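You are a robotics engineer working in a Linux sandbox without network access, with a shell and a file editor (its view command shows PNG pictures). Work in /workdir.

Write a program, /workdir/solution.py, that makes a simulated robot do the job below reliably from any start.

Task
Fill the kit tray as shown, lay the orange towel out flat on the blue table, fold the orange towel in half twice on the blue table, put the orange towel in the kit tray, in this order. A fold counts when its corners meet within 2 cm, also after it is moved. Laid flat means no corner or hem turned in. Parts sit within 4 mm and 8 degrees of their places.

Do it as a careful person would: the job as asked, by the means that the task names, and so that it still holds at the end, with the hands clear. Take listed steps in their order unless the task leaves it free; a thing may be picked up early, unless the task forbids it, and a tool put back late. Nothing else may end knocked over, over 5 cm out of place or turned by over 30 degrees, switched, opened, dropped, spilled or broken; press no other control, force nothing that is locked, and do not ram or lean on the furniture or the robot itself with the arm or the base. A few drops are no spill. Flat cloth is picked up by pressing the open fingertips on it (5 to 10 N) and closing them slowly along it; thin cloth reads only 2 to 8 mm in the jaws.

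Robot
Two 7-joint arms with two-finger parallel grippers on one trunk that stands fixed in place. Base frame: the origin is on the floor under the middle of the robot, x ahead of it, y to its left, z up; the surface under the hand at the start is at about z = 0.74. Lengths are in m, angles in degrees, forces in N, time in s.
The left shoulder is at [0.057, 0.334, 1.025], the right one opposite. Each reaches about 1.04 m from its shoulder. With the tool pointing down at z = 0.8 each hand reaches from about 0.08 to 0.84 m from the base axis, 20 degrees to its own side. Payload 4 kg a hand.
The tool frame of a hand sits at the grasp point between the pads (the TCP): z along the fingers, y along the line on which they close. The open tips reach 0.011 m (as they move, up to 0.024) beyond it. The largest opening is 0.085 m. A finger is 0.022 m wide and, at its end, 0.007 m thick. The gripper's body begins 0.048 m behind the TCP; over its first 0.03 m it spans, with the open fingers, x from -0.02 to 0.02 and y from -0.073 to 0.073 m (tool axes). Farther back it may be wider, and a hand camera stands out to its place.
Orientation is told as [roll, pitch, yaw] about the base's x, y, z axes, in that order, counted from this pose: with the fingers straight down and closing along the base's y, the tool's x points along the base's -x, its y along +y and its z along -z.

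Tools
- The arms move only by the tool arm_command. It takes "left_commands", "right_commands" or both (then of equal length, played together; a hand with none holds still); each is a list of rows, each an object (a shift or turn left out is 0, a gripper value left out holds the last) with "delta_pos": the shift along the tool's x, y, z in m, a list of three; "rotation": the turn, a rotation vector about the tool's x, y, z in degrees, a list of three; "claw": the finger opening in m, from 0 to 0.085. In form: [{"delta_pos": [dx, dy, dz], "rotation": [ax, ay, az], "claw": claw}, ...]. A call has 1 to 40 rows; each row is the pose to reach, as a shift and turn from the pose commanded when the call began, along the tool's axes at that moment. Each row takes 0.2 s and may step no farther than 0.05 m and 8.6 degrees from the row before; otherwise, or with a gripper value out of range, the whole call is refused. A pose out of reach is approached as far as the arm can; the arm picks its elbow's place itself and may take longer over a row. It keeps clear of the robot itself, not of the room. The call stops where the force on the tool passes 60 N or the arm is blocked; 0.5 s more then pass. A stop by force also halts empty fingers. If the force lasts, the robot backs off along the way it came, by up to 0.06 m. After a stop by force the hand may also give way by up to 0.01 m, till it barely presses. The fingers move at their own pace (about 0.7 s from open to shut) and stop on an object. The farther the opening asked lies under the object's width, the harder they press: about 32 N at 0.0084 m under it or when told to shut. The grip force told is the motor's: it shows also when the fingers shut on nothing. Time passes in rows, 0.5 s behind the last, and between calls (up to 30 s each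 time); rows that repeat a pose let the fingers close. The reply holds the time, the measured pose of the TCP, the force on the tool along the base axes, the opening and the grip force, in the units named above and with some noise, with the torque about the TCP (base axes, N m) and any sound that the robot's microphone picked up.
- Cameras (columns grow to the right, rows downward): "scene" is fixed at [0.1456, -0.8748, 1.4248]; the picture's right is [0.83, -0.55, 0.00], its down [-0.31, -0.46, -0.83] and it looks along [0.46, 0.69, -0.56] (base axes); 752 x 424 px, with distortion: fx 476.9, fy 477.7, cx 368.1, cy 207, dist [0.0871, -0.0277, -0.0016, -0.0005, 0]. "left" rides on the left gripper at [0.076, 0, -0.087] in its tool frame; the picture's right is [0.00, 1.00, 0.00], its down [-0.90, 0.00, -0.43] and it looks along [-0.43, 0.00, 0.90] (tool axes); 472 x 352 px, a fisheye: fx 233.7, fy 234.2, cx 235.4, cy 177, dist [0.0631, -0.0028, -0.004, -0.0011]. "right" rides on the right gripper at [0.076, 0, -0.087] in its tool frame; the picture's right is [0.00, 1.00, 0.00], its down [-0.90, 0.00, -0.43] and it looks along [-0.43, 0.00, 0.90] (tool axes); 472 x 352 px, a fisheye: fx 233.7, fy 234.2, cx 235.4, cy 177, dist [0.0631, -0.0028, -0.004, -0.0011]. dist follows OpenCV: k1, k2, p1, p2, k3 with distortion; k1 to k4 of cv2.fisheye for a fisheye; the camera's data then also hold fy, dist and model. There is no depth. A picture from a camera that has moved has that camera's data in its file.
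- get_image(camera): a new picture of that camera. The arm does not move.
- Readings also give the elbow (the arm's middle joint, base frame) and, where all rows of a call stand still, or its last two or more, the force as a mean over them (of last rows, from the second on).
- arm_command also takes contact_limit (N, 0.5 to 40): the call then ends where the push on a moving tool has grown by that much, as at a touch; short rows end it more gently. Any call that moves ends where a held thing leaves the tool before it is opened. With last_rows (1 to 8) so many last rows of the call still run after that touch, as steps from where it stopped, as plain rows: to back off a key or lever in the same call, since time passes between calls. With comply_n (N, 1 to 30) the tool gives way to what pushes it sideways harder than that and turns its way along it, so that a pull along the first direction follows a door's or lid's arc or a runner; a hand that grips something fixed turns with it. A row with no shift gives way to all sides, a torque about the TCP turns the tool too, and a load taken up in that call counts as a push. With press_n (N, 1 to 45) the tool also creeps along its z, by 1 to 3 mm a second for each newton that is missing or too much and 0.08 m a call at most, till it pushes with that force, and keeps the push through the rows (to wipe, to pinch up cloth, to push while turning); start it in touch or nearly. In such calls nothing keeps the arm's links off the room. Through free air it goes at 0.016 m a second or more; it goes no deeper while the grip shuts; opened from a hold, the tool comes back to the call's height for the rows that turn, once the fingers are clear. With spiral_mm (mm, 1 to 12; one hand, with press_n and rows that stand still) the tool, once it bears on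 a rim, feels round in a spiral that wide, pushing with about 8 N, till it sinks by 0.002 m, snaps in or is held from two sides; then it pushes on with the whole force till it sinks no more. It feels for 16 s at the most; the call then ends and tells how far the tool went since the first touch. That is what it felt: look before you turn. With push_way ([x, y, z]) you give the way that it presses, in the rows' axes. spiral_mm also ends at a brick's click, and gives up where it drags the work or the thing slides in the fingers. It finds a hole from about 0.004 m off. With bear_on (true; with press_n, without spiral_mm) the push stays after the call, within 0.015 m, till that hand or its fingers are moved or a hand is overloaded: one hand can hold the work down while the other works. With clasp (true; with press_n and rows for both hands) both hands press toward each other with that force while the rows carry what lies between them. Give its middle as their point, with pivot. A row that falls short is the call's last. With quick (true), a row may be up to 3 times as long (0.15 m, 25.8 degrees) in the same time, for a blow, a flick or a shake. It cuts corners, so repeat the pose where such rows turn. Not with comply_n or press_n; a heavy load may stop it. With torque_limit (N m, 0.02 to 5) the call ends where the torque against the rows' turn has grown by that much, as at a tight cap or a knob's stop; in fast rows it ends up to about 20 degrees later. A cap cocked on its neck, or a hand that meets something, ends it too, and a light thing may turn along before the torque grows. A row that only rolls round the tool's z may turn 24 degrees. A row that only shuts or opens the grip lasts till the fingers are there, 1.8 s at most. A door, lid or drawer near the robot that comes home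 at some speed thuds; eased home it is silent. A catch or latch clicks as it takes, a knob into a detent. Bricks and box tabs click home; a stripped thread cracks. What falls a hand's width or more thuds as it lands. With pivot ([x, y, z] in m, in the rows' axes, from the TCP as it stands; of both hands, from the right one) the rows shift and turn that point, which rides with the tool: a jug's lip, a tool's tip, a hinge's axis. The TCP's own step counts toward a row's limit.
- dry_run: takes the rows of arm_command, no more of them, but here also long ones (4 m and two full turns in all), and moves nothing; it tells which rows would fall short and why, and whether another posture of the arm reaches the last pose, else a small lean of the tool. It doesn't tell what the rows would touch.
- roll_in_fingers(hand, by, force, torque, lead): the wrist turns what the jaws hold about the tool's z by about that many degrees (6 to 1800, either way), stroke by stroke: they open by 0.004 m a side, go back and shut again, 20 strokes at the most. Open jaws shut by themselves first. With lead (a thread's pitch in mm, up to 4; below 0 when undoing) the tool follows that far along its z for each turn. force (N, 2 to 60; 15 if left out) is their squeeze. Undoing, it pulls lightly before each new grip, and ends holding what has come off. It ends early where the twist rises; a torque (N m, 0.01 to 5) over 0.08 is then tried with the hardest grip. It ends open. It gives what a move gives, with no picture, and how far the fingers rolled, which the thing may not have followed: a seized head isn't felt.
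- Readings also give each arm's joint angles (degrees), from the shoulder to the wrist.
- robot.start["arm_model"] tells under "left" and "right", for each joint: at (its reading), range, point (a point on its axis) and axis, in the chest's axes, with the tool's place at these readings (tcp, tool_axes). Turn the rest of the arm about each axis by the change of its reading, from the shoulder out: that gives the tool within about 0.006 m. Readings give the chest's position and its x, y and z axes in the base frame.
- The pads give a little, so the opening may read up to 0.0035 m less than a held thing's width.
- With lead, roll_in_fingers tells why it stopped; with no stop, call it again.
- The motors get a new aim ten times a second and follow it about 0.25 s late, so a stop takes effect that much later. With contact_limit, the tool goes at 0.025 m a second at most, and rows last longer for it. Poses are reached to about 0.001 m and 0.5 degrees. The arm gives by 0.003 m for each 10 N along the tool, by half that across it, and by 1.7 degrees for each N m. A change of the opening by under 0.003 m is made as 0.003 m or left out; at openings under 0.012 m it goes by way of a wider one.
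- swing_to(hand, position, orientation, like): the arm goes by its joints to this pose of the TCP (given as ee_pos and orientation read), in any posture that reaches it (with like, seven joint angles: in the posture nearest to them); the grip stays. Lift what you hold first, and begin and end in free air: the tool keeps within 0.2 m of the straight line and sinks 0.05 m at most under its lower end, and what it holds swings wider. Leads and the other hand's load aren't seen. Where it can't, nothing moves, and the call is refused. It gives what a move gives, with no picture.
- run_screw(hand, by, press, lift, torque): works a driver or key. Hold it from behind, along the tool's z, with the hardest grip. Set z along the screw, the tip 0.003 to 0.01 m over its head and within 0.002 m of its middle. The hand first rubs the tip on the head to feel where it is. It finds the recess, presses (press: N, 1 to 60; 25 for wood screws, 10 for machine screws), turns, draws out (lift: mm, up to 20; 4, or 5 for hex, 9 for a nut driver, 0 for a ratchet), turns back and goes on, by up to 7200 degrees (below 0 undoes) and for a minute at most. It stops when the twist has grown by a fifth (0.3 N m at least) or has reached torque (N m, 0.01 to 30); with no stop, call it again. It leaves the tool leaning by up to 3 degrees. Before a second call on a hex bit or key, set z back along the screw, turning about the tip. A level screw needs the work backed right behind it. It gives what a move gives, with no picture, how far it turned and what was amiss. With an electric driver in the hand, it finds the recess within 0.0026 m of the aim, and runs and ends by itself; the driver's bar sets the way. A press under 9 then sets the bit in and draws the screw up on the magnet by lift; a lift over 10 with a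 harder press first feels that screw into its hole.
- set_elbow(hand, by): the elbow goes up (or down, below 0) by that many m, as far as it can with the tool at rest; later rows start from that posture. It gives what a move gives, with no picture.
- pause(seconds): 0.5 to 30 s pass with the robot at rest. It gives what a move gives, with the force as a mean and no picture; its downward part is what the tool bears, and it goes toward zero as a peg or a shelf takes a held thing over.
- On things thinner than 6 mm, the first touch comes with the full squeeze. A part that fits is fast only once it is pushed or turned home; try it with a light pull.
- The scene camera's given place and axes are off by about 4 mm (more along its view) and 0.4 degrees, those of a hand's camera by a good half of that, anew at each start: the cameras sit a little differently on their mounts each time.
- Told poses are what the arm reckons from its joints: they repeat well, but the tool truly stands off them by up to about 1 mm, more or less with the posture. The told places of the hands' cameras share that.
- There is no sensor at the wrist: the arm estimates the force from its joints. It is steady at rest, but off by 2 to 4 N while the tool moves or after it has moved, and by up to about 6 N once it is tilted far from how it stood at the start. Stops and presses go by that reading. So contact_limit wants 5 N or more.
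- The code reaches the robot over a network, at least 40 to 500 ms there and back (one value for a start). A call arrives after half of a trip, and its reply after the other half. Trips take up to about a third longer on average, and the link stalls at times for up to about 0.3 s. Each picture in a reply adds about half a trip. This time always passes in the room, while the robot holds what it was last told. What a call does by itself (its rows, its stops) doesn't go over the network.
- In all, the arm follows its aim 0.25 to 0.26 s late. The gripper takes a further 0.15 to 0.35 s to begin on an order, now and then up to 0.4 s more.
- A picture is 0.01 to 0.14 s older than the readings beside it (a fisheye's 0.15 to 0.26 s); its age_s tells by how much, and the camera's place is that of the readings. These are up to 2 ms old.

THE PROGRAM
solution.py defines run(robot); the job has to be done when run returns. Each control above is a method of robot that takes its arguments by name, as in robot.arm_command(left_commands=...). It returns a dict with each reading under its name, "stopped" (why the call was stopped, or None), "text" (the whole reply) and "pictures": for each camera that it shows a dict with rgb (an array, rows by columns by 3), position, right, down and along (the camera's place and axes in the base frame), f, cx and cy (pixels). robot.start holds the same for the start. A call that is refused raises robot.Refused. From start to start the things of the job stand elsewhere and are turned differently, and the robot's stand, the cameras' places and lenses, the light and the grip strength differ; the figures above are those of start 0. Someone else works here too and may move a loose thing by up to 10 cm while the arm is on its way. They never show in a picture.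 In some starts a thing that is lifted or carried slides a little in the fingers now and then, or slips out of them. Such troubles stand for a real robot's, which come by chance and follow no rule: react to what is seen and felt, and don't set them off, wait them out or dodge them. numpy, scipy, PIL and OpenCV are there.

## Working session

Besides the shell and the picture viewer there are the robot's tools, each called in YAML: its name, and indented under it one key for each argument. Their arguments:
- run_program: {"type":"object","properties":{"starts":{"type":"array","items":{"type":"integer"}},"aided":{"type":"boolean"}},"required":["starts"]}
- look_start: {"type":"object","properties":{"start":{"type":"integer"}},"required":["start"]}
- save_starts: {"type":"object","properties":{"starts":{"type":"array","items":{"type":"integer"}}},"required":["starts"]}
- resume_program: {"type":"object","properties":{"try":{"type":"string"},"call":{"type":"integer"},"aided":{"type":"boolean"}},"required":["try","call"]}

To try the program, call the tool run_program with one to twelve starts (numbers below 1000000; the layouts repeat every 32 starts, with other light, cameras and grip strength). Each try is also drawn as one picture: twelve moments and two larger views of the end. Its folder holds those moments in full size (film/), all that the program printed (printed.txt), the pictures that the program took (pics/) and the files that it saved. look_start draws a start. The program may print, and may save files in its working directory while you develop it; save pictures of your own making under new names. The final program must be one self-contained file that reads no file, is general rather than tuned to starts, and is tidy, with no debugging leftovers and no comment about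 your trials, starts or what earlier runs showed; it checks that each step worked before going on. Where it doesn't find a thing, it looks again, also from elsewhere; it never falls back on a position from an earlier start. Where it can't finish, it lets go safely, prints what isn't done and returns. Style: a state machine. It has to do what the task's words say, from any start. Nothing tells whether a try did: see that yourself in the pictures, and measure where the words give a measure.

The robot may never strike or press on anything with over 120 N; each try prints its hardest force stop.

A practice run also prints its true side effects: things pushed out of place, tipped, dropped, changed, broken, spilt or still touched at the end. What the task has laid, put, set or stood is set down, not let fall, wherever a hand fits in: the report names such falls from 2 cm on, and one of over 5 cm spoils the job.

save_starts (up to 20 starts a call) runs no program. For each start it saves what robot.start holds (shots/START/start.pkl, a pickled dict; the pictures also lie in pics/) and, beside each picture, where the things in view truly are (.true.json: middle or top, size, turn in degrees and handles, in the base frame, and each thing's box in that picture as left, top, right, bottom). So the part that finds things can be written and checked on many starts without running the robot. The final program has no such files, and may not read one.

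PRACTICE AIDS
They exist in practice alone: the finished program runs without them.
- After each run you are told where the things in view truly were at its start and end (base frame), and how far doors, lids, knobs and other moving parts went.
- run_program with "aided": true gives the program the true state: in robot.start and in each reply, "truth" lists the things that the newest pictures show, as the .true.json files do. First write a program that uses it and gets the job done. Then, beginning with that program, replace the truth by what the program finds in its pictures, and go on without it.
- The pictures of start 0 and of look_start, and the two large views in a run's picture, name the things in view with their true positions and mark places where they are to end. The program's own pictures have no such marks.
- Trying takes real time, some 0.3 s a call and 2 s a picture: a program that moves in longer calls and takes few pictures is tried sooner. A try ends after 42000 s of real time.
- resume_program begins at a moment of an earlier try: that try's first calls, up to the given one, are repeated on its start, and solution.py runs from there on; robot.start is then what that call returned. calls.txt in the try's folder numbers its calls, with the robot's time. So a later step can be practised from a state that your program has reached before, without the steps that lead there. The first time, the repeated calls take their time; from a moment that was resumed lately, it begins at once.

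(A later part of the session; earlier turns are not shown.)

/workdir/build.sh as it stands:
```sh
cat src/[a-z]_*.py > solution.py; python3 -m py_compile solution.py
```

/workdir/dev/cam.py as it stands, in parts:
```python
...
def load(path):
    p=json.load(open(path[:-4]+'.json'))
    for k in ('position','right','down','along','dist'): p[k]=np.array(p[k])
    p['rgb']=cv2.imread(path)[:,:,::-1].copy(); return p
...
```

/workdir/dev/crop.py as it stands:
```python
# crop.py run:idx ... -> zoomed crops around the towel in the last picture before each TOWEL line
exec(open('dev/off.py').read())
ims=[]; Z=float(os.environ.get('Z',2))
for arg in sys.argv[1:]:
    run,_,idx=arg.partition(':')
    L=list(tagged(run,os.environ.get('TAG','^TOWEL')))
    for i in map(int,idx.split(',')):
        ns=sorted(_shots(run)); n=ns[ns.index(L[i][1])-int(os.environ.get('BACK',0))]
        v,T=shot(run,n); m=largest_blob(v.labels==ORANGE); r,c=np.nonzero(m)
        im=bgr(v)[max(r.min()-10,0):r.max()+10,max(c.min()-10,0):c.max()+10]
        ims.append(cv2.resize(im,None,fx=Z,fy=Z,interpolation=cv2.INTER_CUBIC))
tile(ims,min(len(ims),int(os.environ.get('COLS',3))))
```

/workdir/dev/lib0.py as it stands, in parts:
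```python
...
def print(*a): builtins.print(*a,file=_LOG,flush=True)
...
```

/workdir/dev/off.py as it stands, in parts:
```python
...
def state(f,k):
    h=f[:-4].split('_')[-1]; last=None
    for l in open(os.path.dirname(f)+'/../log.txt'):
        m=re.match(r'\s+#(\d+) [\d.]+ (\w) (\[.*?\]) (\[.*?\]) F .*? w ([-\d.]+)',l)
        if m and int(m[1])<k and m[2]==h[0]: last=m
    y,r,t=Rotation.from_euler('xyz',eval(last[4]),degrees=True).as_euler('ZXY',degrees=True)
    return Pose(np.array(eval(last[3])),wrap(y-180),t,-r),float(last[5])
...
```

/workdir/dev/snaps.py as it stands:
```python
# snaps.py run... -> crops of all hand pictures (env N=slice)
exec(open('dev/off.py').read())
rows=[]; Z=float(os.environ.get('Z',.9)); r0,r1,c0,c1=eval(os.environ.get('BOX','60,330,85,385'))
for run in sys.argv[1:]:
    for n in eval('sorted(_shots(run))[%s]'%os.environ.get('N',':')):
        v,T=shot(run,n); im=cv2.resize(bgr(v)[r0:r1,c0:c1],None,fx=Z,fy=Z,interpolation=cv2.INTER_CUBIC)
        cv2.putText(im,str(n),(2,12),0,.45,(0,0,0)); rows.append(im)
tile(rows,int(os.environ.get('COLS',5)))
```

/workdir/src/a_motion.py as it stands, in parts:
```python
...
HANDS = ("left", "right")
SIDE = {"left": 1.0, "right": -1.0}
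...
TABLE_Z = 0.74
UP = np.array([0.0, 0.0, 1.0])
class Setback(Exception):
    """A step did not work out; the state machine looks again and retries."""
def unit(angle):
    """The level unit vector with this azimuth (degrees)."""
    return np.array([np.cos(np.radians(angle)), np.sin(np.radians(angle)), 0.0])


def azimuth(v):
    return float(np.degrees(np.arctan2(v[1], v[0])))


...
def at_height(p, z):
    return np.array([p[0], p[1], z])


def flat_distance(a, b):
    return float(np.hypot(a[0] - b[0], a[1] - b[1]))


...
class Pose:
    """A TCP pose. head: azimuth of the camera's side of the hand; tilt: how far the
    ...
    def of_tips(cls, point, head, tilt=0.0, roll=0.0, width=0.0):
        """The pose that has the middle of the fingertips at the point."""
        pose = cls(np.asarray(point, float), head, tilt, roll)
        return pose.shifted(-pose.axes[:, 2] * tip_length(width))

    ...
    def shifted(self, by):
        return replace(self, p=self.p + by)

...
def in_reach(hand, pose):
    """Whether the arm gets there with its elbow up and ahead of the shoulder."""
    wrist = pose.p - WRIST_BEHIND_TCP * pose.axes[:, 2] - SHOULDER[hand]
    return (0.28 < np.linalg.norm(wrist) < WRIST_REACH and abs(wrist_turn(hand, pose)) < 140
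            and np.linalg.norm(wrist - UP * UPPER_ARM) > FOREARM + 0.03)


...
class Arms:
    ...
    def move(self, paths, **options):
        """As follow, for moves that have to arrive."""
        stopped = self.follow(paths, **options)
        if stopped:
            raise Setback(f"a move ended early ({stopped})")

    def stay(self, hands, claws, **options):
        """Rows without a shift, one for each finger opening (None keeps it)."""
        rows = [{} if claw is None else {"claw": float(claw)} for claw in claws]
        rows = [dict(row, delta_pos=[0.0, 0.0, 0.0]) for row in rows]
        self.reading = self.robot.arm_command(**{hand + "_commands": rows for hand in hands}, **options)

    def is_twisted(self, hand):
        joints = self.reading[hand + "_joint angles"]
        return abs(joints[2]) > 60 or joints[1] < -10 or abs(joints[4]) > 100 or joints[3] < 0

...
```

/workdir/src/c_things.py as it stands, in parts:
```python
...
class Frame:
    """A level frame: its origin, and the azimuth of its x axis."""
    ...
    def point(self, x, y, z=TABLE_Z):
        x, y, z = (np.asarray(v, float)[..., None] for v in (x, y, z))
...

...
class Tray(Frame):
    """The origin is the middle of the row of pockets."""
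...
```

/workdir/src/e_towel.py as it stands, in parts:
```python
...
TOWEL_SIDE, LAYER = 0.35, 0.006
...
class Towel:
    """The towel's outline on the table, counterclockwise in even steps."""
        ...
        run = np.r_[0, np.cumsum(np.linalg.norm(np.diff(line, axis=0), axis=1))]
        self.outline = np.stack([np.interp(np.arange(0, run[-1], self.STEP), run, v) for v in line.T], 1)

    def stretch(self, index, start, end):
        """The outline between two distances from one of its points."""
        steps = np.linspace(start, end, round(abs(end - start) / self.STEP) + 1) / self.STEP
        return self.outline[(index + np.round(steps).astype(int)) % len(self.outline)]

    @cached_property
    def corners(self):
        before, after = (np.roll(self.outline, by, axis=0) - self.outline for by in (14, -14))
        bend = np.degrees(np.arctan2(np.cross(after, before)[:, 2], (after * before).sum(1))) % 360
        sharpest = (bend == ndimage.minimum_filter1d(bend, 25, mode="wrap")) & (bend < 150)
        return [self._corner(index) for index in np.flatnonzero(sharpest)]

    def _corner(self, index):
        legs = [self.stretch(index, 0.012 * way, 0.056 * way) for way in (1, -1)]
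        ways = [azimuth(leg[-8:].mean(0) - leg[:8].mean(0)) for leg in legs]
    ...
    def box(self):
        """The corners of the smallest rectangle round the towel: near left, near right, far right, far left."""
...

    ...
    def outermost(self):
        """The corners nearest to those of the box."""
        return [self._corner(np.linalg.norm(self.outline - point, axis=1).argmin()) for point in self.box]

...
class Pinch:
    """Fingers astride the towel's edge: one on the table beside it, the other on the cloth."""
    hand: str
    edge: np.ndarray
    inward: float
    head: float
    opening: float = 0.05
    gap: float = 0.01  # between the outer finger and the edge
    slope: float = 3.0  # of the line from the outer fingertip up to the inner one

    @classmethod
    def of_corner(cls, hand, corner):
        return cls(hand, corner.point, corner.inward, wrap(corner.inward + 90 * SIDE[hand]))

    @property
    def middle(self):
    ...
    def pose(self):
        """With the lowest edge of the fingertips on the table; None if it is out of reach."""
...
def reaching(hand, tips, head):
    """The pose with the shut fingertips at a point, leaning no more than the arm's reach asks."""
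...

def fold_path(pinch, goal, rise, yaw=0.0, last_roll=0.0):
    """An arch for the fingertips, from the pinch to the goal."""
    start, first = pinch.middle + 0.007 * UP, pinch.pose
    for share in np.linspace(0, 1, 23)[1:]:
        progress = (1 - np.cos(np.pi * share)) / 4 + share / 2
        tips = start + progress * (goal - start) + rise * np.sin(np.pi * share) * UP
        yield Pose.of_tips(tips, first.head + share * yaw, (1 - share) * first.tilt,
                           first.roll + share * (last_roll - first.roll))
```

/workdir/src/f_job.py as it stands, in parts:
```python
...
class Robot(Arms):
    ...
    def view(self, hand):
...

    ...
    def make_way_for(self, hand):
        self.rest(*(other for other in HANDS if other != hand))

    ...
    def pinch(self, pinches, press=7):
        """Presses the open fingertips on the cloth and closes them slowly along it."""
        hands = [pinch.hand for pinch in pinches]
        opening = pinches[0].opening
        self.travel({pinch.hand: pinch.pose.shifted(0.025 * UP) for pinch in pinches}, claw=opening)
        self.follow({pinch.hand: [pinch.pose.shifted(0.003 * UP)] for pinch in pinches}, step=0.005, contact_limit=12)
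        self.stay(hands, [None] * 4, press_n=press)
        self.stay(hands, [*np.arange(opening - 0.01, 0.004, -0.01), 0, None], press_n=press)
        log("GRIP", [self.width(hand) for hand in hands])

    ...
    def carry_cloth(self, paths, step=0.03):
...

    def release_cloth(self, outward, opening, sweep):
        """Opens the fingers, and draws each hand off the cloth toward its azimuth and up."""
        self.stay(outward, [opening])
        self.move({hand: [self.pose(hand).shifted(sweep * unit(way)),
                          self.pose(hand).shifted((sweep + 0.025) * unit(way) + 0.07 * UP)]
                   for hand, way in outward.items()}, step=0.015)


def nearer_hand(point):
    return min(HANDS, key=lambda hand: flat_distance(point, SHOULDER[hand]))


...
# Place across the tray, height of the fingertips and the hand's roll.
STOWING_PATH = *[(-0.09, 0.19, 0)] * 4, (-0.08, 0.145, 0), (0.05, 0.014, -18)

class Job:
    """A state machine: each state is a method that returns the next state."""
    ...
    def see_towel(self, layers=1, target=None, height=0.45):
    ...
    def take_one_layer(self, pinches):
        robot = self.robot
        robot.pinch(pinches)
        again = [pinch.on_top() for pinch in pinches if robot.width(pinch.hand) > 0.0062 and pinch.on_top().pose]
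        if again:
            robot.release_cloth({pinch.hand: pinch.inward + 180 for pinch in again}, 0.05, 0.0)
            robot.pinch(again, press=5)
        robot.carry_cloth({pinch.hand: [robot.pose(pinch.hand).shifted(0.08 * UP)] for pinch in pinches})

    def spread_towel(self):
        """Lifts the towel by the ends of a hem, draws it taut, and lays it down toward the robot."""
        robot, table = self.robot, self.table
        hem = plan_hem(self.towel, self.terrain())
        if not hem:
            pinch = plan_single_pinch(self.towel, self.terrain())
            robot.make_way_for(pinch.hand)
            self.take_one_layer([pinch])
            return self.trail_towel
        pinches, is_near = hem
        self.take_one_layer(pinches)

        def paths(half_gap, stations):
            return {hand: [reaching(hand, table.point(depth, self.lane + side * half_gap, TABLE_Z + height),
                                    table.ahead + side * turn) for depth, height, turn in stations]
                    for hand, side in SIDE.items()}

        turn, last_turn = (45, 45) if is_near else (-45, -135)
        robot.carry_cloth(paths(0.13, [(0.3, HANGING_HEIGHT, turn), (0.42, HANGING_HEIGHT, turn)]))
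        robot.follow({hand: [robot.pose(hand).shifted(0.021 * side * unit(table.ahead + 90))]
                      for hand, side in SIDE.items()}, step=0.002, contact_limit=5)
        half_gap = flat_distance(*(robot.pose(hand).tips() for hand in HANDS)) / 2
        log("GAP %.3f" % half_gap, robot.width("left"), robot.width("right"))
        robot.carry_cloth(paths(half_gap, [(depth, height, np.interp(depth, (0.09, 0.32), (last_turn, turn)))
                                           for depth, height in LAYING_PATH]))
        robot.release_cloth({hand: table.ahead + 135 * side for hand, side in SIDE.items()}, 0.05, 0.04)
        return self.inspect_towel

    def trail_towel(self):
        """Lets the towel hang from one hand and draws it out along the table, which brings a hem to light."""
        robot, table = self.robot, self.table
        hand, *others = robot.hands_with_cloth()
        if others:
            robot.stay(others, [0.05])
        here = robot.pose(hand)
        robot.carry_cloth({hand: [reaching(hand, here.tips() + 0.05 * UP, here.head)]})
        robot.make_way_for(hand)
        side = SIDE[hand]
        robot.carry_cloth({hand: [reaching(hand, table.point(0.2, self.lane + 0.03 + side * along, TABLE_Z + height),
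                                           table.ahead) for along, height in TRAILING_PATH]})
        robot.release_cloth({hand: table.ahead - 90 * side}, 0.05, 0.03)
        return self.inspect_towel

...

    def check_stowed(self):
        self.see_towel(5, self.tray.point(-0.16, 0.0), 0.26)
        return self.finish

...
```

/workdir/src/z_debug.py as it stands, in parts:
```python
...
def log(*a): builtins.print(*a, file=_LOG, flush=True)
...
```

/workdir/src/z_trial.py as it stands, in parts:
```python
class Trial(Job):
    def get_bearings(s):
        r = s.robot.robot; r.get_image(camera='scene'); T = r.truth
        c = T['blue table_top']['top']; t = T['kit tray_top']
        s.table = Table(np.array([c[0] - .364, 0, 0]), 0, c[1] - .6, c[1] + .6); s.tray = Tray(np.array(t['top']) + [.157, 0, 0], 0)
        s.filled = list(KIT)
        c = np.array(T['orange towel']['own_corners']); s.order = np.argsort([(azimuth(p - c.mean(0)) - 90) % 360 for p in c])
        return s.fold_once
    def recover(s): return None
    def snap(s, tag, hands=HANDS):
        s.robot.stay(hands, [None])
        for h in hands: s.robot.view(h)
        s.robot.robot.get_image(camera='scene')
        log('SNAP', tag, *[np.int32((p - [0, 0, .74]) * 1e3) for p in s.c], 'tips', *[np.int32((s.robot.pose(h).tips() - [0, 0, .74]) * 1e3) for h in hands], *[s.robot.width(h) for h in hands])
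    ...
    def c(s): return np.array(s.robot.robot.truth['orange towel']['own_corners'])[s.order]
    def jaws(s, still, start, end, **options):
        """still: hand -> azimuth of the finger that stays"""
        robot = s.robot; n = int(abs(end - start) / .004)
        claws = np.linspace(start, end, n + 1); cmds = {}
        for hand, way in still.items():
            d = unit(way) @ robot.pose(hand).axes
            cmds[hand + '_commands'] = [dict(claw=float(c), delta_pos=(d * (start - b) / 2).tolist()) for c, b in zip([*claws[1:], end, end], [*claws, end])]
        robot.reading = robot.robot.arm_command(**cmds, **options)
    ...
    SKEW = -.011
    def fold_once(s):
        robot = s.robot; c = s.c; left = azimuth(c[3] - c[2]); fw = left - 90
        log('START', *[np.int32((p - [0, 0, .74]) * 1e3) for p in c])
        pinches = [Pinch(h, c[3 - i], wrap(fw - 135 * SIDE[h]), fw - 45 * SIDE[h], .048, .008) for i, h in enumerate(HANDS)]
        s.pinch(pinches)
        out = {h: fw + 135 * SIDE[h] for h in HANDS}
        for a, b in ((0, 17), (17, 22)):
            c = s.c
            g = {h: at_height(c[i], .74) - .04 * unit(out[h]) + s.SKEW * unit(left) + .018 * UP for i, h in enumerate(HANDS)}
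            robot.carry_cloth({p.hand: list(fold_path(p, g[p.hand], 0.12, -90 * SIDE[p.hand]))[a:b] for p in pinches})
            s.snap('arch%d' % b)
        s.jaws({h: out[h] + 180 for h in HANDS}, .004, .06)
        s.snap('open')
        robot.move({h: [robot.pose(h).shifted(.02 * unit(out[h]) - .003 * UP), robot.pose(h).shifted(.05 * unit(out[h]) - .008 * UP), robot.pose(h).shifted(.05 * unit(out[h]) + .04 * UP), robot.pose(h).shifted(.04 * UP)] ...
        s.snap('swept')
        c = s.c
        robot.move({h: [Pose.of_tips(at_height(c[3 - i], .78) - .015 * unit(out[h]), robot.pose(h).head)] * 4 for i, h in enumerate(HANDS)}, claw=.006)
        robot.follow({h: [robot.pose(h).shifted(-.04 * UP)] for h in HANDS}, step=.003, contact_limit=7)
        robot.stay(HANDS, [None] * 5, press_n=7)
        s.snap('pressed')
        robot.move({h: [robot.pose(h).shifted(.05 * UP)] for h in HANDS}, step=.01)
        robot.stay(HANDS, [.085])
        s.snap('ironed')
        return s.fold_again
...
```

View /workdir/view/a.png

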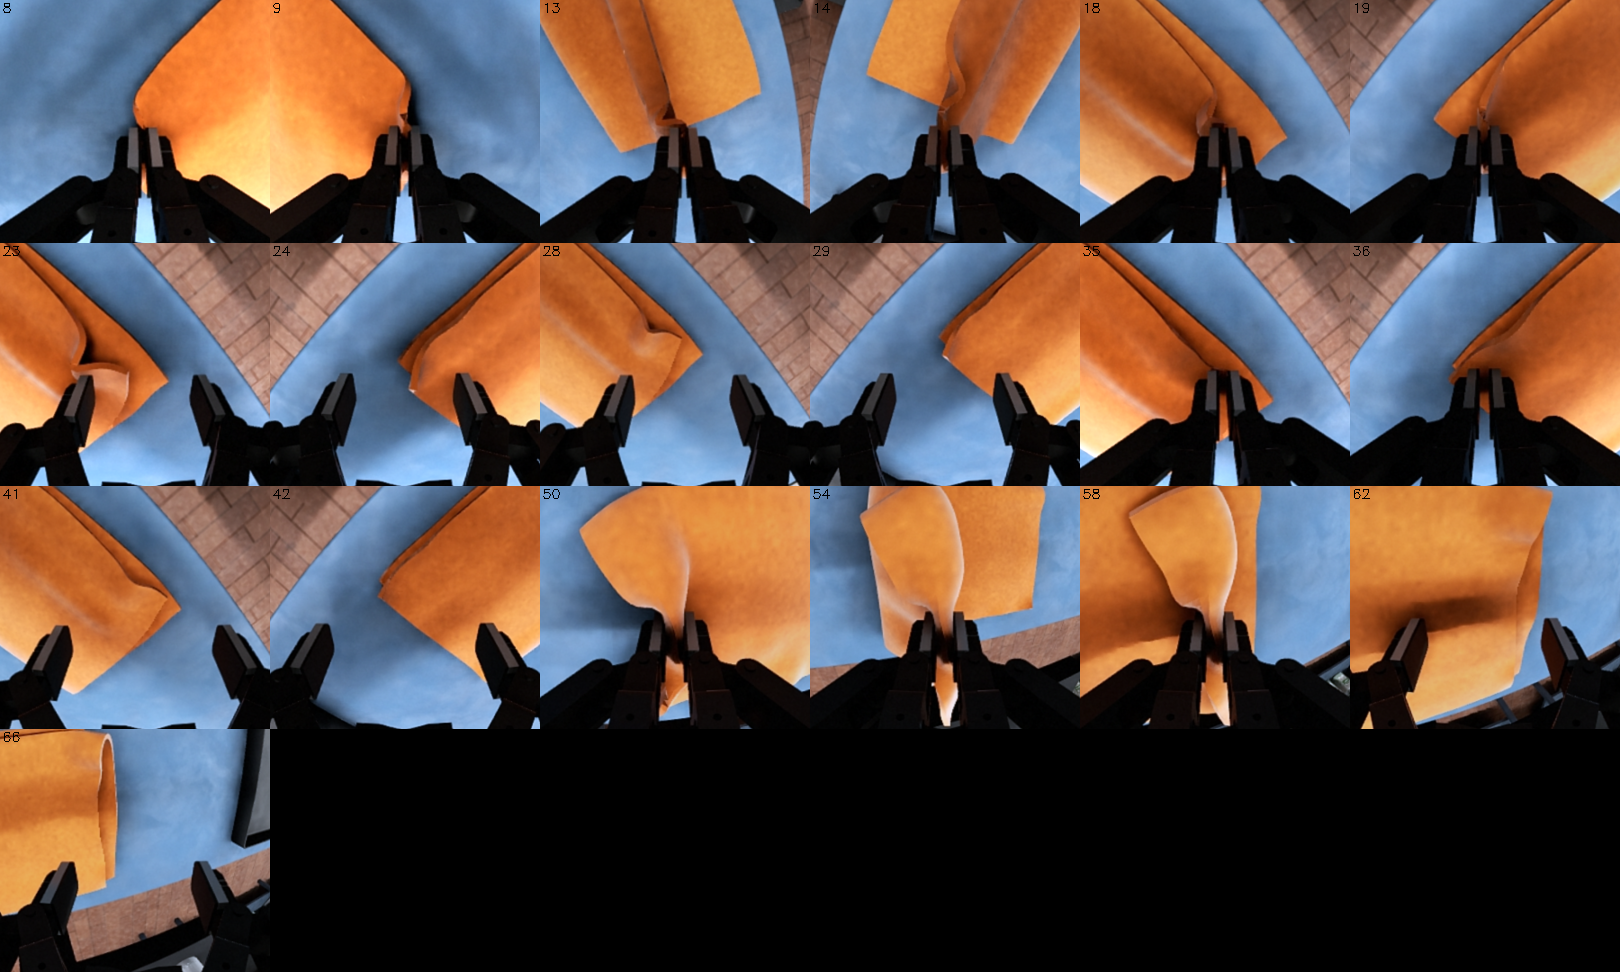

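```bash
cd /workdir && cp src/z_trial.py dev/trial031.py && python3 - <<'E'
p='src/a_motion.py'; s=open(p).read()
s=s.replace('''    def is_twisted(self''','''    def work_one_finger(self, still, start, end, **options):
        """Changes the opening slowly, and shifts each hand so that the finger toward its azimuth stays put."""
        claws = np.linspace(start, end, int(abs(end - start) / 0.004) + 1)
        commands = {hand + "_commands": [
            {"claw": float(claw), "delta_pos": (unit(way) @ self.pose(hand).axes * (start - before) / 2).tolist()}
            for before, claw in zip([*claws, end], [*claws[1:], end, end])] for hand, way in still.items()}
        self.reading = self.robot.arm_command(**commands, **options)

    def is_twisted(self''')
open(p,'w').write(s)

p='src/e_towel.py'; s=open(p).read()
s=s.replace('''    opening: float = 0.05
    gap: float = 0.01 ''','''    opening: float = 0.048
    gap: float = 0.008 ''')
s=s[:s.index("def fold_path")]+'''def fold_path(first, goal, rise, yaw=0.0, last_roll=0.0, last_tilt=0.0):
    """An arch for the fingertips, from a pose to the goal."""
    start, path = first.tips() + 0.004 * UP, []
    for share in np.linspace(0, 1, 23)[1:]:
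        progress = (1 - np.cos(np.pi * share)) / 4 + share / 2
        tips = start + progress * (goal - start) + rise * np.sin(np.pi * share) * UP
        path.append(Pose.of_tips(tips, first.head + share * yaw, first.tilt + progress * (last_tilt - first.tilt),
                                 first.roll + share * (last_roll - first.roll)))
    return path
'''
s=s.replace('''    @cached_property
    def corners(self):''','''    def index_near(self, point):
        return np.linalg.norm((self.outline - point)[:, :2], axis=1).argmin()

    def edge_near(self, point):
        return at_height(self.stretch(self.index_near(point), -0.012, 0.012).mean(0), TABLE_Z)

    def corner_near(self, point):
        return min((corner.point for corner in self.corners), key=lambda corner: flat_distance(corner, point))

    @cached_property
    def corners(self):''')
s=s.replace("[self._corner(np.linalg.norm(self.outline - point, axis=1).argmin()) for point in self.box]","[self._corner(self.index_near(point)) for point in self.box]")
open(p,'w').write(s)

p='src/f_job.py'; s=open(p).read()
s=s.replace('''        self.stay(hands, [*np.arange(opening - 0.01, 0.004, -0.01), 0, None], press_n=press)
''','''        self.work_one_finger({pinch.hand: pinch.inward for pinch in pinches}, opening, 0.0, press_n=press)
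''')
a=s.index("    def release_cloth"); b=s.index("def nearer_hand")
s=s[:a]+'''    def release_cloth(self, outward, sweep, sink=0.0):
        """Opens each hand toward its azimuth, and strokes the cloth out that way with the other finger."""
        self.work_one_finger({hand: way + 180 for hand, way in outward.items()}, 0.004, 0.05)
        ends = {hand: self.pose(hand).shifted(sweep * unit(way) - sink * UP) for hand, way in outward.items()}
        self.move({hand: [end, end.shifted(0.04 * UP)] for hand, end in ends.items()}, step=0.01)


'''+s[b:]
s=s.replace("for pinch in again}, 0.05, 0.0)","for pinch in again}, 0.0)")
s=s.replace("for hand, side in SIDE.items()}, 0.05, 0.04)","for hand, side in SIDE.items()}, 0.04)")
s=s.replace("{hand: table.ahead - 90 * side}, 0.05, 0.03)","{hand: table.ahead - 90 * side}, 0.04)")
a=s.index("    def fold_once"); b=s.index("    def check_stowed")
s=s[:a]+'''    def glance(self, hand, layers, find, expected):
        """Where a corner or an edge of the towel lies by now, as a hand sees it in mid-fold."""
        self.robot.stay([hand], [None])
        seen = find(Towel(self.table, [self.robot.view(hand)], TABLE_Z + layers * LAYER / 2), expected)
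        check_glance(self, hand, layers, seen, expected)
        return seen if flat_distance(seen, expected) < 0.025 else expected

    def fold_once(self):
        """Lays the far corners on the near ones."""
        robot = self.robot
        near_left, near_right, far_right, far_left = self.towel.outermost
        pinches = [Pinch.of_corner("left", far_left), Pinch.of_corner("right", far_right)]
        if not all(pinch.pose for pinch in pinches):
            return self.spread_towel
        robot.pinch(pinches)
        firsts = {hand: robot.pose(hand) for hand in HANDS}

        def arches(left, right, rows):
            hem = Frame((left + right) / 2, azimuth(left - right) - 90)
            return {hand: fold_path(firsts[hand], hem.point(self.SHORT1, side * self.HALF1 - self.SKEW, TABLE_Z + 0.018),
                                    0.12, -90 * side)[rows] for hand, side in SIDE.items()}

        robot.carry_cloth(arches(near_left.point, near_right.point, np.s_[:17]))
        ends = [self.glance(hand, 1, Towel.corner_near, corner.point) for hand, corner in zip(HANDS, (near_left, near_right))]
        robot.carry_cloth(arches(*ends, np.s_[17:]))
        robot.release_cloth({hand: robot.pose(hand).head - 90 * side for hand, side in SIDE.items()}, 0.05, 0.007)
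        return self.fold_again

    SHORT1, HALF1, SKEW, SHORT2 = 0.026, 0.145, 0.011, 0.052

    def side_edge(self, side):
        """The point of the folded towel's left or right edge where it is taken."""
        corner = self.towel.outermost[0 if side == "left" else 1]
        return self.towel.edge_near(self.towel.stretch(corner.index, 0, -0.08 * SIDE[side])[-1])

    def fold_again(self):
        """Takes both layers at the left edge and lays them on the right one."""
        robot = self.robot
        towel = self.see_towel(2, self.towel.box.mean(0) - 0.09 * unit(self.table.ahead), 0.33)
        rightward = azimuth(towel.box[1] - towel.box[0])
        target, short = self.side_edge("right"), 0.028 * UP - self.SHORT2 * unit(rightward)
        pinch, tilt = plan_second_fold(self.side_edge("left"), rightward, target + short)
        hand = pinch.hand
        robot.make_way_for(hand)
        robot.pinch([pinch], press=10)
        first = robot.pose(hand)
        robot.carry_cloth({hand: fold_path(first, target + short, 0.1, 0, UNCURLING_ROLL, tilt)[:16]})
        target += unit(rightward) * ((self.glance(hand, 3, Towel.edge_near, target) - target) @ unit(rightward))
        robot.carry_cloth({hand: fold_path(first, target + short, 0.1, 0, UNCURLING_ROLL, tilt)[16:]})
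        robot.stay([hand], [0.07])
        robot.move({hand: [robot.pose(hand).shifted(0.06 * UP)]}, step=0.015)
        return self.stow_towel

    def stow_towel(self):
        """Takes all four layers at the open edge, and lays the towel into the tray, spine first."""
        robot, hand, tray = self.robot, "right", self.tray
        towel = self.see_towel(4, self.towel.box.mean(0) - 0.09 * unit(self.table.ahead + 90), 0.26)
        leftward = azimuth(towel.box[0] - towel.box[1])
        pinch = Pinch(hand, self.side_edge("right"), leftward, leftward - 90, 0.076, 0.006, 12)
        robot.pinch([pinch], press=8)
        self.snap("pinched")
        x = (Tray.NEAR_END - Tray.INSERT_HALF_DEPTH) / 2 + (pinch.edge - towel.box.mean(0)) @ unit(leftward - 90)
        path = [Pose.of_tips(robot.pose(hand).tips() + 0.08 * unit(leftward) + 0.18 * UP, pinch.head)]
        path += [Pose.of_tips(tray.point(x, y, TABLE_Z + height), tray.ahead, 0, roll)
                 for y, height, roll in STOWING_PATH]
        robot.carry_cloth({hand: path[:-2]}, step=0.018)
        self.snap("hanging")
        robot.carry_cloth({hand: path[-2:]}, step=0.018)
        self.snap("down")
        robot.work_one_finger({hand: tray.ahead + 90}, 0.012, 0.07)
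        robot.move({hand: [robot.pose(hand).shifted(0.08 * UP)]}, step=0.02)
        self.snap("away")
        return self.check_stowed

'''+s[b:]
s=s.replace("STOWING_PATH = *[(-0.09, 0.19, 0)] * 4, (-0.08, 0.145, 0), (0.05, 0.014, -18)","STOWING_PATH = *[(0.08, 0.18, 0)] * 4, (0.075, 0.12, 0), (-0.025, 0.022, 10)")
open(p,'w').write(s)

p='src/e_towel.py'; s=open(p).read()
s=s.replace('''def fold_path(''','''UNCURLING_ROLL = 25  # lets the edge of the second fold spring out of the fingers


def plan_second_fold(edge, way, goal):
    """The pinch, and the tilt at the goal, of the hand that has to lean least."""
    options = []
    for hand, tilt in itertools.product(HANDS, range(0, 46, 5)):
        pinch = Pinch(hand, edge, way, way + 90, 0.056, 0.008, 9)
        if pinch.pose and in_reach(hand, Pose.of_tips(goal + 0.08 * UP, pinch.head, tilt, UNCURLING_ROLL)):
            options.append((pinch, tilt))
    if not options:
        raise Setback("no hand reaches across the towel")
    return min(options, key=lambda option: option[0].pose.tilt + option[1])


def fold_path(''')
open(p,'w').write(s)

open('src/z_debug.py','a').write('''def check_glance(job, hand, layers, seen, expected):
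    t = job.robot.robot.truth.get('orange towel'); f = lambda v: '(%.0f %.0f)' % tuple(v[:2] * 1e3)
    extra = ''
    if t and layers == 1: extra = 'true' + f(np.array(t['own_corners'])[job.order][HANDS.index(hand)] - seen)
    log('GLANCE', hand[0], f(seen - expected), extra)
Job.snap = lambda *a: None
''')
s=open('dev/trial031.py').read()
s=s[:s.index("    def jaws")].replace("return s.fold_once","return s.inspect_towel").replace("hands=HANDS","hands=['right']")
open('src/z_trial.py','w').write(s)
E
grep -E "#(4[0-9]|5[0-9]) " runs/031_start31/log.txt | cut -c1-90 | grep -v pic | tail -8
```

```text
   #46 662.9 r [0.4915, 0.161, 0.7682] [9.1, 0.2, -178.5] F [-1.1, -1.4, 1.2] w 0.0564 0.0
   #47 664.6 r [0.4913, 0.1616, 0.7635] [8.6, 0.1, -178.5] F [-1.2, -0.8, 8.2] w 0.0572 1.
   #48 669.3 r [0.4953, 0.1345, 0.7733] [8.5, 0.6, -178.6] F [1.3, -0.3, 11.4] w 0.0096 28
   #49 670.1 r [0.4953, 0.1345, 0.7733] [8.5, 0.6, -178.6] F [1.3, -0.2, 11.3] w 0.0096 29
   #52 673.7 r [0.4941, 0.0142, 0.8735] [18.3, -0.7, -178.2] F [-0.5, -1.2, 0.8] w 0.0088 
   #53 674.6 r [0.4937, 0.0145, 0.8731] [18.3, -0.7, -178.2] F [-0.5, -1.2, 0.6] w 0.0088 
   #56 677.7 r [0.4988, -0.1005, 0.79] [24.9, 0.1, -178.6] F [-1.2, -1.7, 0.7] w 0.0088 26
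   #57 678.6 r [0.4988, -0.1001, 0.7903] [24.9, 0.1, -178.6] F [-1.3, -1.6, 0.7] w 0.0088 
```

```bash
cd /workdir && python3 - <<'E'
p='src/f_job.py'; s=open(p).read()
s=s.replace('''        robot.stay([hand], [0.07])
        robot.move({hand: [robot.pose(hand).shifted(0.06 * UP)]}, step=0.015)
''','''        self.snap("down2", [hand])
        robot.release_cloth({hand: rightward}, 0.05, 0.003)
''')
open(p,'w').write(s)
E
sed -i 's/^UNCURLING_ROLL = 25/UNCURLING_ROLL = 0/' src/e_towel.py; sh build.sh
```

```text
(no output)
```

resume_program:
  try: "027_start3"
  call: 214
  aided: true

```text
start 3: the program ran to its end; ended at 636 s after 75 calls; force stops 0; side effects: none; picture: runs/032_start3/film.png
truly, at the start (base frame, m): gloss bottle middle [0.447, 0.126, 0.798], turned 71.0 degrees; rain repellent bottle middle [0.419, 0.006, 0.783], turned 79.0 degrees; scent vial middle [0.717, 0.179, 0.773], turned -66.0 degrees; wax pot middle [0.499, 0.312, 0.764], turned 93.0 degrees; applicator block middle [0.456, 0.218, 0.766], turned -31.0 degrees; orange towel middle [0.59, 0.073, 0.76], its own corners [[0.64, 0.145, 0.743], [0.676, 0.006, 0.746], [0.58, -0.06, 0.743], [0.502, 0.189, 0.743]], 35% lying open; blue table top [0.744, -0.11, 0.74], turned -90.0 degrees; kit tray top [0.545, -0.445, 0.744], turned -90.0 degrees
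truly, at the end (base frame, m): gloss bottle middle [0.701, -0.35, 0.806], turned 26.0 degrees; rain repellent bottle middle [0.702, -0.398, 0.791], turned -56.0 degrees; scent vial middle [0.701, -0.438, 0.781], turned -20.0 degrees; wax pot middle [0.701, -0.49, 0.772], turned 78.0 degrees; applicator block middle [0.7, -0.547, 0.774], turned -90.0 degrees; orange towel middle [0.543, -0.445, 0.756], its own corners [[0.463, -0.519, 0.761], [0.464, -0.532, 0.759], [0.46, -0.526, 0.748], [0.455, -0.507, 0.773]], 26% lying open; blue table top [0.744, -0.11, 0.74], turned -90.0 degrees; kit tray top [0.544, -0.446, 0.744], turned -90.0 degrees; folded t-shirt middle [0.615, 0.878, 0.769], turned -89.0 degrees; folded t-shirt middle [0.611, 0.868, 0.749], turned -91.0 degrees; wheel nut middle [0.49, -1.05, 0.755], turned -90.0 degrees; wheel nut middle [0.585, -1.04, 0.755], turned -90.0 degrees
```

```bash
cd /workdir; grep -h -E "TOWEL|GLANCE|SNAP|GRIP|SETB" runs/032*/log.txt | sed 's/  */ /g'; rm -f view/a.png; COLS=6 python3 dev/snaps.py 032_start3
```

```text
TOWEL1 area 0.98 size 350 350 open 1.00 top 12 sides [346 342 334 340]
GRIP [0.0029, 0.0044]
GLANCE l (5 0) true(0 -4)
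GLANCE r (-6 1) true(3 2)
TOWEL2 area 0.50 size 361 173 L (1 -13) R (8 -12) top 24
GRIP [0.0084]
GLANCE l (0 10) 
SNAP down2 [418 -71 26] [ 398 -146 4] [ 407 -157 24] [ 411 -146 48] tips [ 483 -112 28] 0.0068
TOWEL4 area 0.26 size 187 179 (8 -14) (0 -13) (-4 2) MAX 19 z [29 18 14 4]
GRIP [0.016]
SNAP pinched [414 -83 69] [ 412 -134 15] [ 430 -143 29] [ 427 -126 47] tips [485 -97 10] 0.016
SNAP hanging [ 535 -312 175] [ 463 -399 181] [ 474 -395 203] [ 474 -383 209] tips [ 539 -365 176] 0.0148
SNAP down [ 464 -447 72] [ 477 -521 23] [ 481 -512 52] [ 478 -498 58] tips [ 539 -470 23] 0.0144
SNAP away [ 455 -507 33] [ 460 -526 8] [ 464 -532 19] [ 463 -519 21] tips [ 539 -499 101] 0.0699
TOWEL5 area 0.26 size 184 188 (8 -12) (10 -25) (5 -19) MAX 27 z [33 21 19 8]
```

View /workdir/view/a.png

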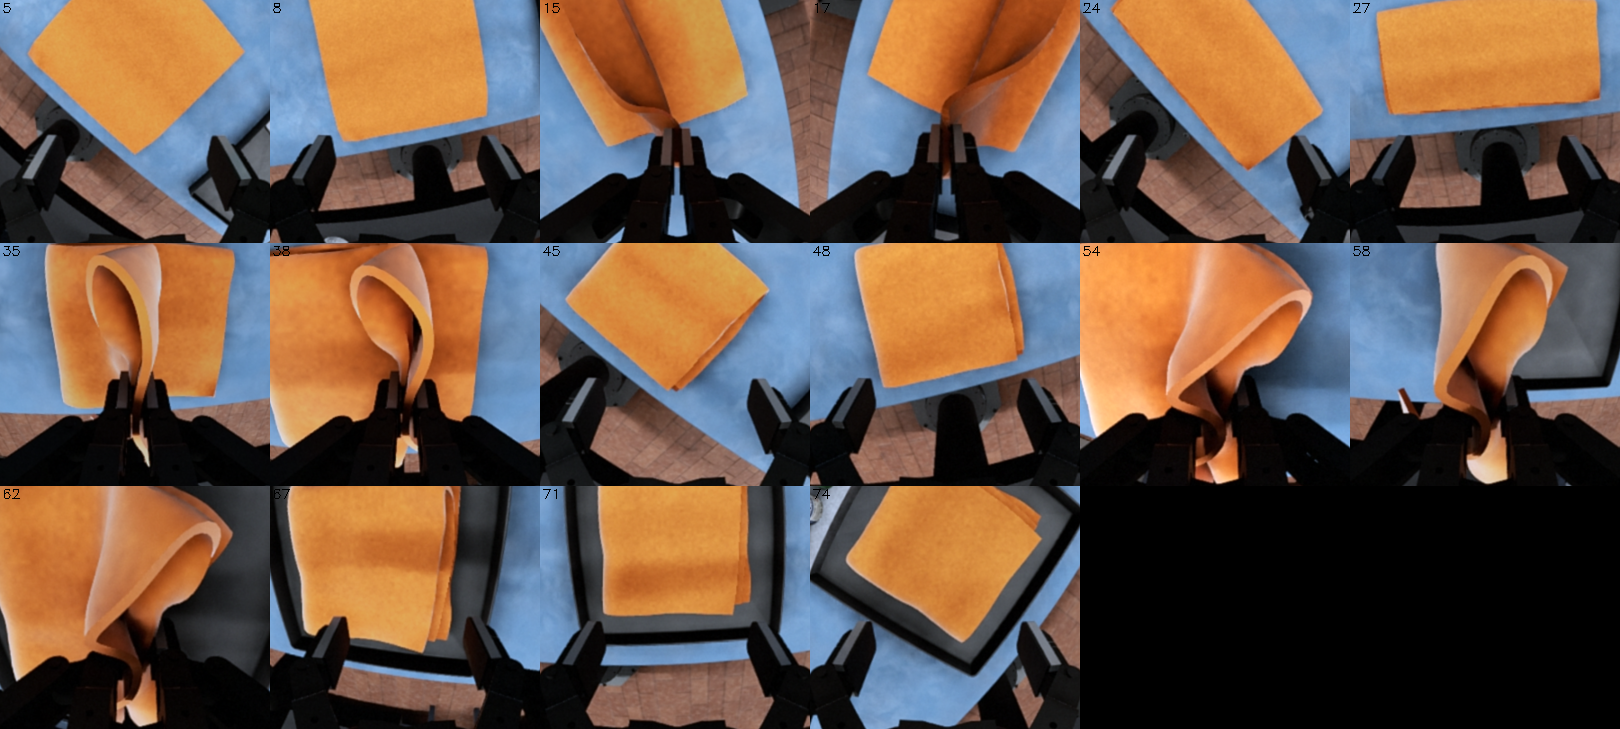

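```bash
cd /workdir && cp src/z_trial.py dev/trial_base.py
cat >> src/z_trial.py <<'E'
    def inspect_towel(s):
        s.order = [3, 2, 1, 0]; robot = s.robot; h = 'right'; mid = np.array(robot.robot.truth['orange towel']['centre']); mid[2] = .74
        for v in ('open', 'open', 'spine', 'spine', 'far', 'far', 'corner', 'corner', None):
            tw = s.see_towel(4, mid, .26); box = tw.box; mid = box.mean(0); left = azimuth(box[0] - box[1])
            if not v: break
            log('VAR', v)
            p = {'open': Pinch(h, s.side_edge('right'), left, left - 90, .076, .006, 12),
                 'spine': Pinch(h, tw.edge_near(box[[0, 3]].mean(0)), left - 180, left - 90, .06, .006, 12),
                 'far': Pinch(h, tw.edge_near(box[[2, 3]].mean(0)), left + 90, left, .066, .006, 12),
                 'corner': Pinch(h, tw.outermost[3].point, left + 135, left + 45, .076, .004, 12)}[v]
            robot.pinch([p], press=8)
            t = robot.pose(h).tips(); t[2] = .74; u = unit(p.inward); L = .19 if v == 'corner' else .125
            robot.carry_cloth({h: [reaching(h, t + .8 * L * u + L * UP, p.head), reaching(h, t + .8 * L * u + (L + .06) * UP, p.head)]}, step=.018)
            s.snap('hang')
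            robot.carry_cloth({h: [reaching(h, t + .85 * L * u + L * UP, p.head), Pose.of_tips(t + .02 * UP, p.head, 0, p.pose.roll)]}, step=.018)
            robot.stay([h], [None] * 3, press_n=4)
            robot.work_one_finger({h: p.inward}, .012, p.opening, press_n=4)
            robot.move({h: [robot.pose(h).shifted(.06 * UP)]}, step=.015)
E
sh build.sh
```

```text
(no output)
```

resume_program:
  try: "032_start3"
  call: 48
  aided: true

```text
start 3: the program crashed; ended at 195 s after 44 calls; force stops 0; side effects: none; picture: runs/033_start3/film.png
truly, at the start (base frame, m): gloss bottle middle [0.447, 0.126, 0.798], turned 71.0 degrees; rain repellent bottle middle [0.419, 0.006, 0.783], turned 79.0 degrees; scent vial middle [0.717, 0.179, 0.773], turned -66.0 degrees; wax pot middle [0.499, 0.312, 0.764], turned 93.0 degrees; applicator block middle [0.456, 0.218, 0.766], turned -31.0 degrees; orange towel middle [0.59, 0.073, 0.76], its own corners [[0.64, 0.145, 0.743], [0.676, 0.006, 0.746], [0.58, -0.06, 0.743], [0.502, 0.189, 0.743]], 35% lying open; blue table top [0.744, -0.11, 0.74], turned -90.0 degrees; kit tray top [0.545, -0.445, 0.744], turned -90.0 degrees
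truly, at the end (base frame, m): gloss bottle middle [0.701, -0.349, 0.806], turned 26.0 degrees; rain repellent bottle middle [0.419, 0.006, 0.783], turned 79.0 degrees; scent vial middle [0.717, 0.179, 0.773], turned -66.0 degrees; wax pot middle [0.499, 0.312, 0.764], turned 93.0 degrees; applicator block middle [0.456, 0.218, 0.766], turned -31.0 degrees; orange towel middle [0.606, 0.153, 0.758], its own corners [[0.705, 0.154, 0.747], [0.511, 0.08, 0.743], [0.588, 0.119, 0.748], [0.55, 0.211, 0.743]], 29% lying open; blue table top [0.744, -0.11, 0.74], turned -90.0 degrees; kit tray top [0.545, -0.445, 0.744], turned -90.0 degrees; folded t-shirt middle [0.615, 0.878, 0.769], turned -89.0 degrees; folded t-shirt middle [0.611, 0.868, 0.749], turned -91.0 degrees
Traceback (most recent call last):
  File "solution.py", line 1671, in run
    Trial(Spy(robot)).run()
    ~~~~~~~~~~~~~~~~~~~~~^^
  File "solution.py", line 1315, in run
    state = state()
  File "solution.py", line 1766, in inspect_towel
    robot.pinch([p], press=8)
    ~~~~~~~~~~~^^^^^^^^^^^^^^
  File "solution.py", line 1263, in pinch
    self.travel({pinch.hand: pinch.pose.shifted(0.025 * UP) for pinch in pinches}, claw=opening)
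                             ^^^^^^^^^^^^^^^^^^
AttributeError: 'NoneType' object has no attribute 'shifted'
```

```bash
cd /workdir; head -3 runs/032*/calls.txt; grep -h -E "TOWEL|VAR|SNAP|GRIP|SETB" runs/033*/log.txt | sed 's/  */ /g'
```

```text
1 1.1 s pause
2 10.2 s swing_to
3 18.3 s swing_to
TOWEL4 area 0.33 size 215 257 (143 21) (237 -88) (180 -189) MAX 261 z [3 3 6 3]
VAR open
GRIP [0.0047]
SNAP hang [497 226 7] [626 74 173] [669 -4 18] [658 154 4] tips [588 141 179] 0.0047
TOWEL4 area 0.30 size 175 299 (169 61) (286 -57) (198 -44) MAX 291 z [ 4 4 22 50]
VAR open
GRIP [0.0084]
SNAP hang [582 192 32] [617 159 98] [526 101 3] [706 154 8] tips [624 204 179] 0.0076
TOWEL4 area 0.28 size 205 235 (163 26) (30 -133) (78 -61) MAX 208 z [3 7 3 8]
VAR spine
```

```bash
cd /workdir && sed -n '261,263p' runs/032_start3/calls.txt
```

```text
261 592.0 s arm_command
262 592.2 s get_image
263 595.1 s arm_command
```

resume_program:
  try: "032_start3"
  call: 262
  aided: true

```text
start 3: the program ran to its end; ended at 896 s after 153 calls; force stops 0; side effects: none; picture: runs/034_start3/film.png
truly, at the start (base frame, m): gloss bottle middle [0.447, 0.126, 0.798], turned 71.0 degrees; rain repellent bottle middle [0.419, 0.006, 0.783], turned 79.0 degrees; scent vial middle [0.717, 0.179, 0.773], turned -66.0 degrees; wax pot middle [0.499, 0.312, 0.764], turned 93.0 degrees; applicator block middle [0.456, 0.218, 0.766], turned -31.0 degrees; orange towel middle [0.59, 0.073, 0.76], its own corners [[0.64, 0.145, 0.743], [0.676, 0.006, 0.746], [0.58, -0.06, 0.743], [0.502, 0.189, 0.743]], 35% lying open; blue table top [0.744, -0.11, 0.74], turned -90.0 degrees; kit tray top [0.545, -0.445, 0.744], turned -90.0 degrees
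truly, at the end (base frame, m): gloss bottle middle [0.701, -0.35, 0.806], turned 26.0 degrees; rain repellent bottle middle [0.702, -0.398, 0.791], turned -56.0 degrees; scent vial middle [0.701, -0.438, 0.781], turned -20.0 degrees; wax pot middle [0.701, -0.49, 0.772], turned 78.0 degrees; applicator block middle [0.7, -0.547, 0.774], turned -90.0 degrees; orange towel middle [0.487, -0.105, 0.754], its own corners [[0.467, -0.209, 0.775], [0.462, -0.215, 0.771], [0.479, -0.172, 0.743], [0.433, -0.182, 0.786]], 26% lying open; blue table top [0.744, -0.11, 0.74], turned -90.0 degrees; kit tray top [0.544, -0.446, 0.744], turned -90.0 degrees; folded t-shirt middle [0.615, 0.878, 0.769], turned -89.0 degrees; folded t-shirt middle [0.611, 0.868, 0.749], turned -91.0 degrees; kit tray middle [0.579, -0.446, 0.756], turned -90.0 degrees
```

```bash
cd /workdir; grep -h -E "TOWEL|VAR|SNAP|GRIP|SETB" runs/034*/log.txt | sed 's/  */ /g'
```

```text
TOWEL4 area 0.26 size 187 180 (8 -14) (1 -13) (-4 2) MAX 19 z [29 18 14 4]
VAR open
GRIP [0.0156]
SNAP hang [480 61 188] [409 -23 188] [422 -25 204] [421 -11 210] tips [486 2 180] 0.0144
TOWEL4 area 0.25 size 182 182 (7 -11) (8 -23) (2 -12) MAX 25 z [29 17 14 3]
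VAR open
GRIP [0.0163]
SNAP hang [419 38 230] [439 -26 199] [454 -26 208] [441 -14 212] tips [499 15 181] 0.0152
TOWEL4 area 0.25 size 184 184 (11 -16) (16 -24) (1 -10) MAX 29 z [29 16 13 3]
VAR spine
GRIP [0.0144]
SNAP hang [ 405 -147 73] [416 -88 11] [ 442 -122 23] [ 427 -124 42] tips [ 489 -125 179] 0.0131
TOWEL4 area 0.25 size 183 188 (15 -26) (39 -12) (-1 31) MAX 59 z [53 37 3 3]
VAR spine
GRIP [0.0141]
SNAP hang [ 409 -161 78] [ 418 -108 23] [ 451 -135 32] [ 429 -133 50] tips [ 489 -136 180] 0.0131
TOWEL4 area 0.26 size 178 190 (12 -26) (44 -24) (5 21) MAX 60 z [50 32 3 3]
VAR far
GRIP [0.0137]
SNAP hang [ 393 -116 60] [ 439 -147 42] [ 419 -161 66] [ 395 -153 72] tips [427 -69 181] 0.0127
TOWEL4 area 0.27 size 183 203 (17 -32) (29 -38) (32 -26) MAX 48 z [21 14 12 3]
VAR far
GRIP [0.0156]
SNAP hang [ 397 -127 51] [ 435 -160 54] [ 425 -171 64] [ 406 -167 63] tips [420 -82 181] 0.0144
TOWEL4 area 0.27 size 189 205 (17 -39) (40 -45) (46 -35) MAX 60 z [21 15 15 3]
VAR corner
GRIP [0.0127]
SNAP hang [ 415 -184 80] [ 468 -170 54] [ 462 -186 64] [ 454 -193 70] tips [ 438 -168 246] 0.012
TOWEL4 area 0.26 size 188 195 (21 -36) (21 -39) (54 -1) MAX 54 z [40 26 20 3]
VAR corner
GRIP [0.0141]
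SNAP hang [ 423 -196 91] [ 475 -178 62] [ 460 -208 69] [ 459 -214 78] tips [ 447 -193 245] 0.0131
TOWEL4 area 0.25 size 185 182 (19 -39) (12 -42) (46 -11) MAX 47 z [46 35 31 3]
```

```bash
cd /workdir && python3 - <<'E'
import pickle
s=pickle.load(open('runs/034_start3/views.pkl','rb')); n=sorted(s)[0]
print(s[n]['truth']['orange towel'])
E
rm -f view/a.png; BACK=1 Z=2.5 COLS=3 python3 dev/crop.py 034_start3:0,1,2; sed -n '/VAR open/,/TOWEL4/p' runs/034*/log.txt | head -14 | cut -c1-130
```

```text
{'name': 'orange towel', 'centre': [0.485, -0.078, 0.752], 'corners': [[0.577, 0.004, 0.749], [0.406, 0.019, 0.753], [0.402, -0.161, 0.754], [0.566, -0.164, 0.743]], 'top_z': 0.779, 'own_corners': [[0.409, -0.162, 0.758], [0.402, -0.161, 0.754], [0.398, -0.146, 0.744], [0.402, -0.148, 0.769]], 'lies_open': 0.27}
VAR open
   #9 604.4 r [0.4817, -0.1394, 0.7888] [-12.1, 0.1, 177.9] F [-0.4, 1.3, -0.1] w 0.0764 0.1 q [-12, 49, -45, 106, 38, 36, -54]  
   #10 606.1 r [0.4803, -0.1398, 0.7661] [-12.0, 0.2, 177.9] F [0.6, -0.9, 1.1] w 0.0764 0.1 q [-10, 50, -42, 107, 40, 32, -55] {'
   #11 607.6 r [0.4807, -0.1393, 0.762] [-11.7, 0.2, 177.9] F [-0.7, -0.9, 5.8] w 0.0771 2.1 q [-10, 51, -42, 107, 40, 32, -55] {'
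   #12 612.9 r [0.4833, -0.1033, 0.7745] [-12.0, 0.2, 177.6] F [-0.1, -1.1, 8.5] w 0.0156 24.8 q [-5, 50, -42, 104, 38, 34, -57] {
GRIP [0.0156]
   #13 616.5 r [0.4859, 0.003, 0.9452] [0.2, -0.2, 178.1] F [1.0, 0.5, 0.1] w 0.0144 21.2 q [16, 43, -43, 73, 28, 75, -60]  
   #14 617.4 r [0.4865, 0.0026, 0.9452] [0.2, -0.2, 178.0] F [0.7, 0.5, 0.1] w 0.0144 21.1 q [16, 43, -43, 73, 28, 75, -60]  
   #15 pic right
   #16 pic scene
SNAP hang [480  61 188] [409 -23 188] [422 -25 204] [421 -11 210] tips [486   2 180] 0.0144
   #17 621.2 r [0.483, -0.1027, 0.7845] [-11.7, 0.2, 177.6] F [-1.1, 0.6, 3.9] w 0.0144 20.8 q [-5, 49, -42, 104, 36, 35, -56]  
   #18 622.5 r [0.4831, -0.1026, 0.7842] [-11.6, 0.2, 177.6] F [-1.1, 0.2, 4.0] w 0.0144 20.9 q [-5, 49, -42, 104, 36, 35, -56] {'
   #19 626.8 r [0.4819, -0.1316, 0.7694] [-12.0, 0.2, 177.8] F [2.3, 1.0, 0.3] w 0.0768 0.1 q [-9, 50, -41, 107, 37, 32, -54] {'pr
```

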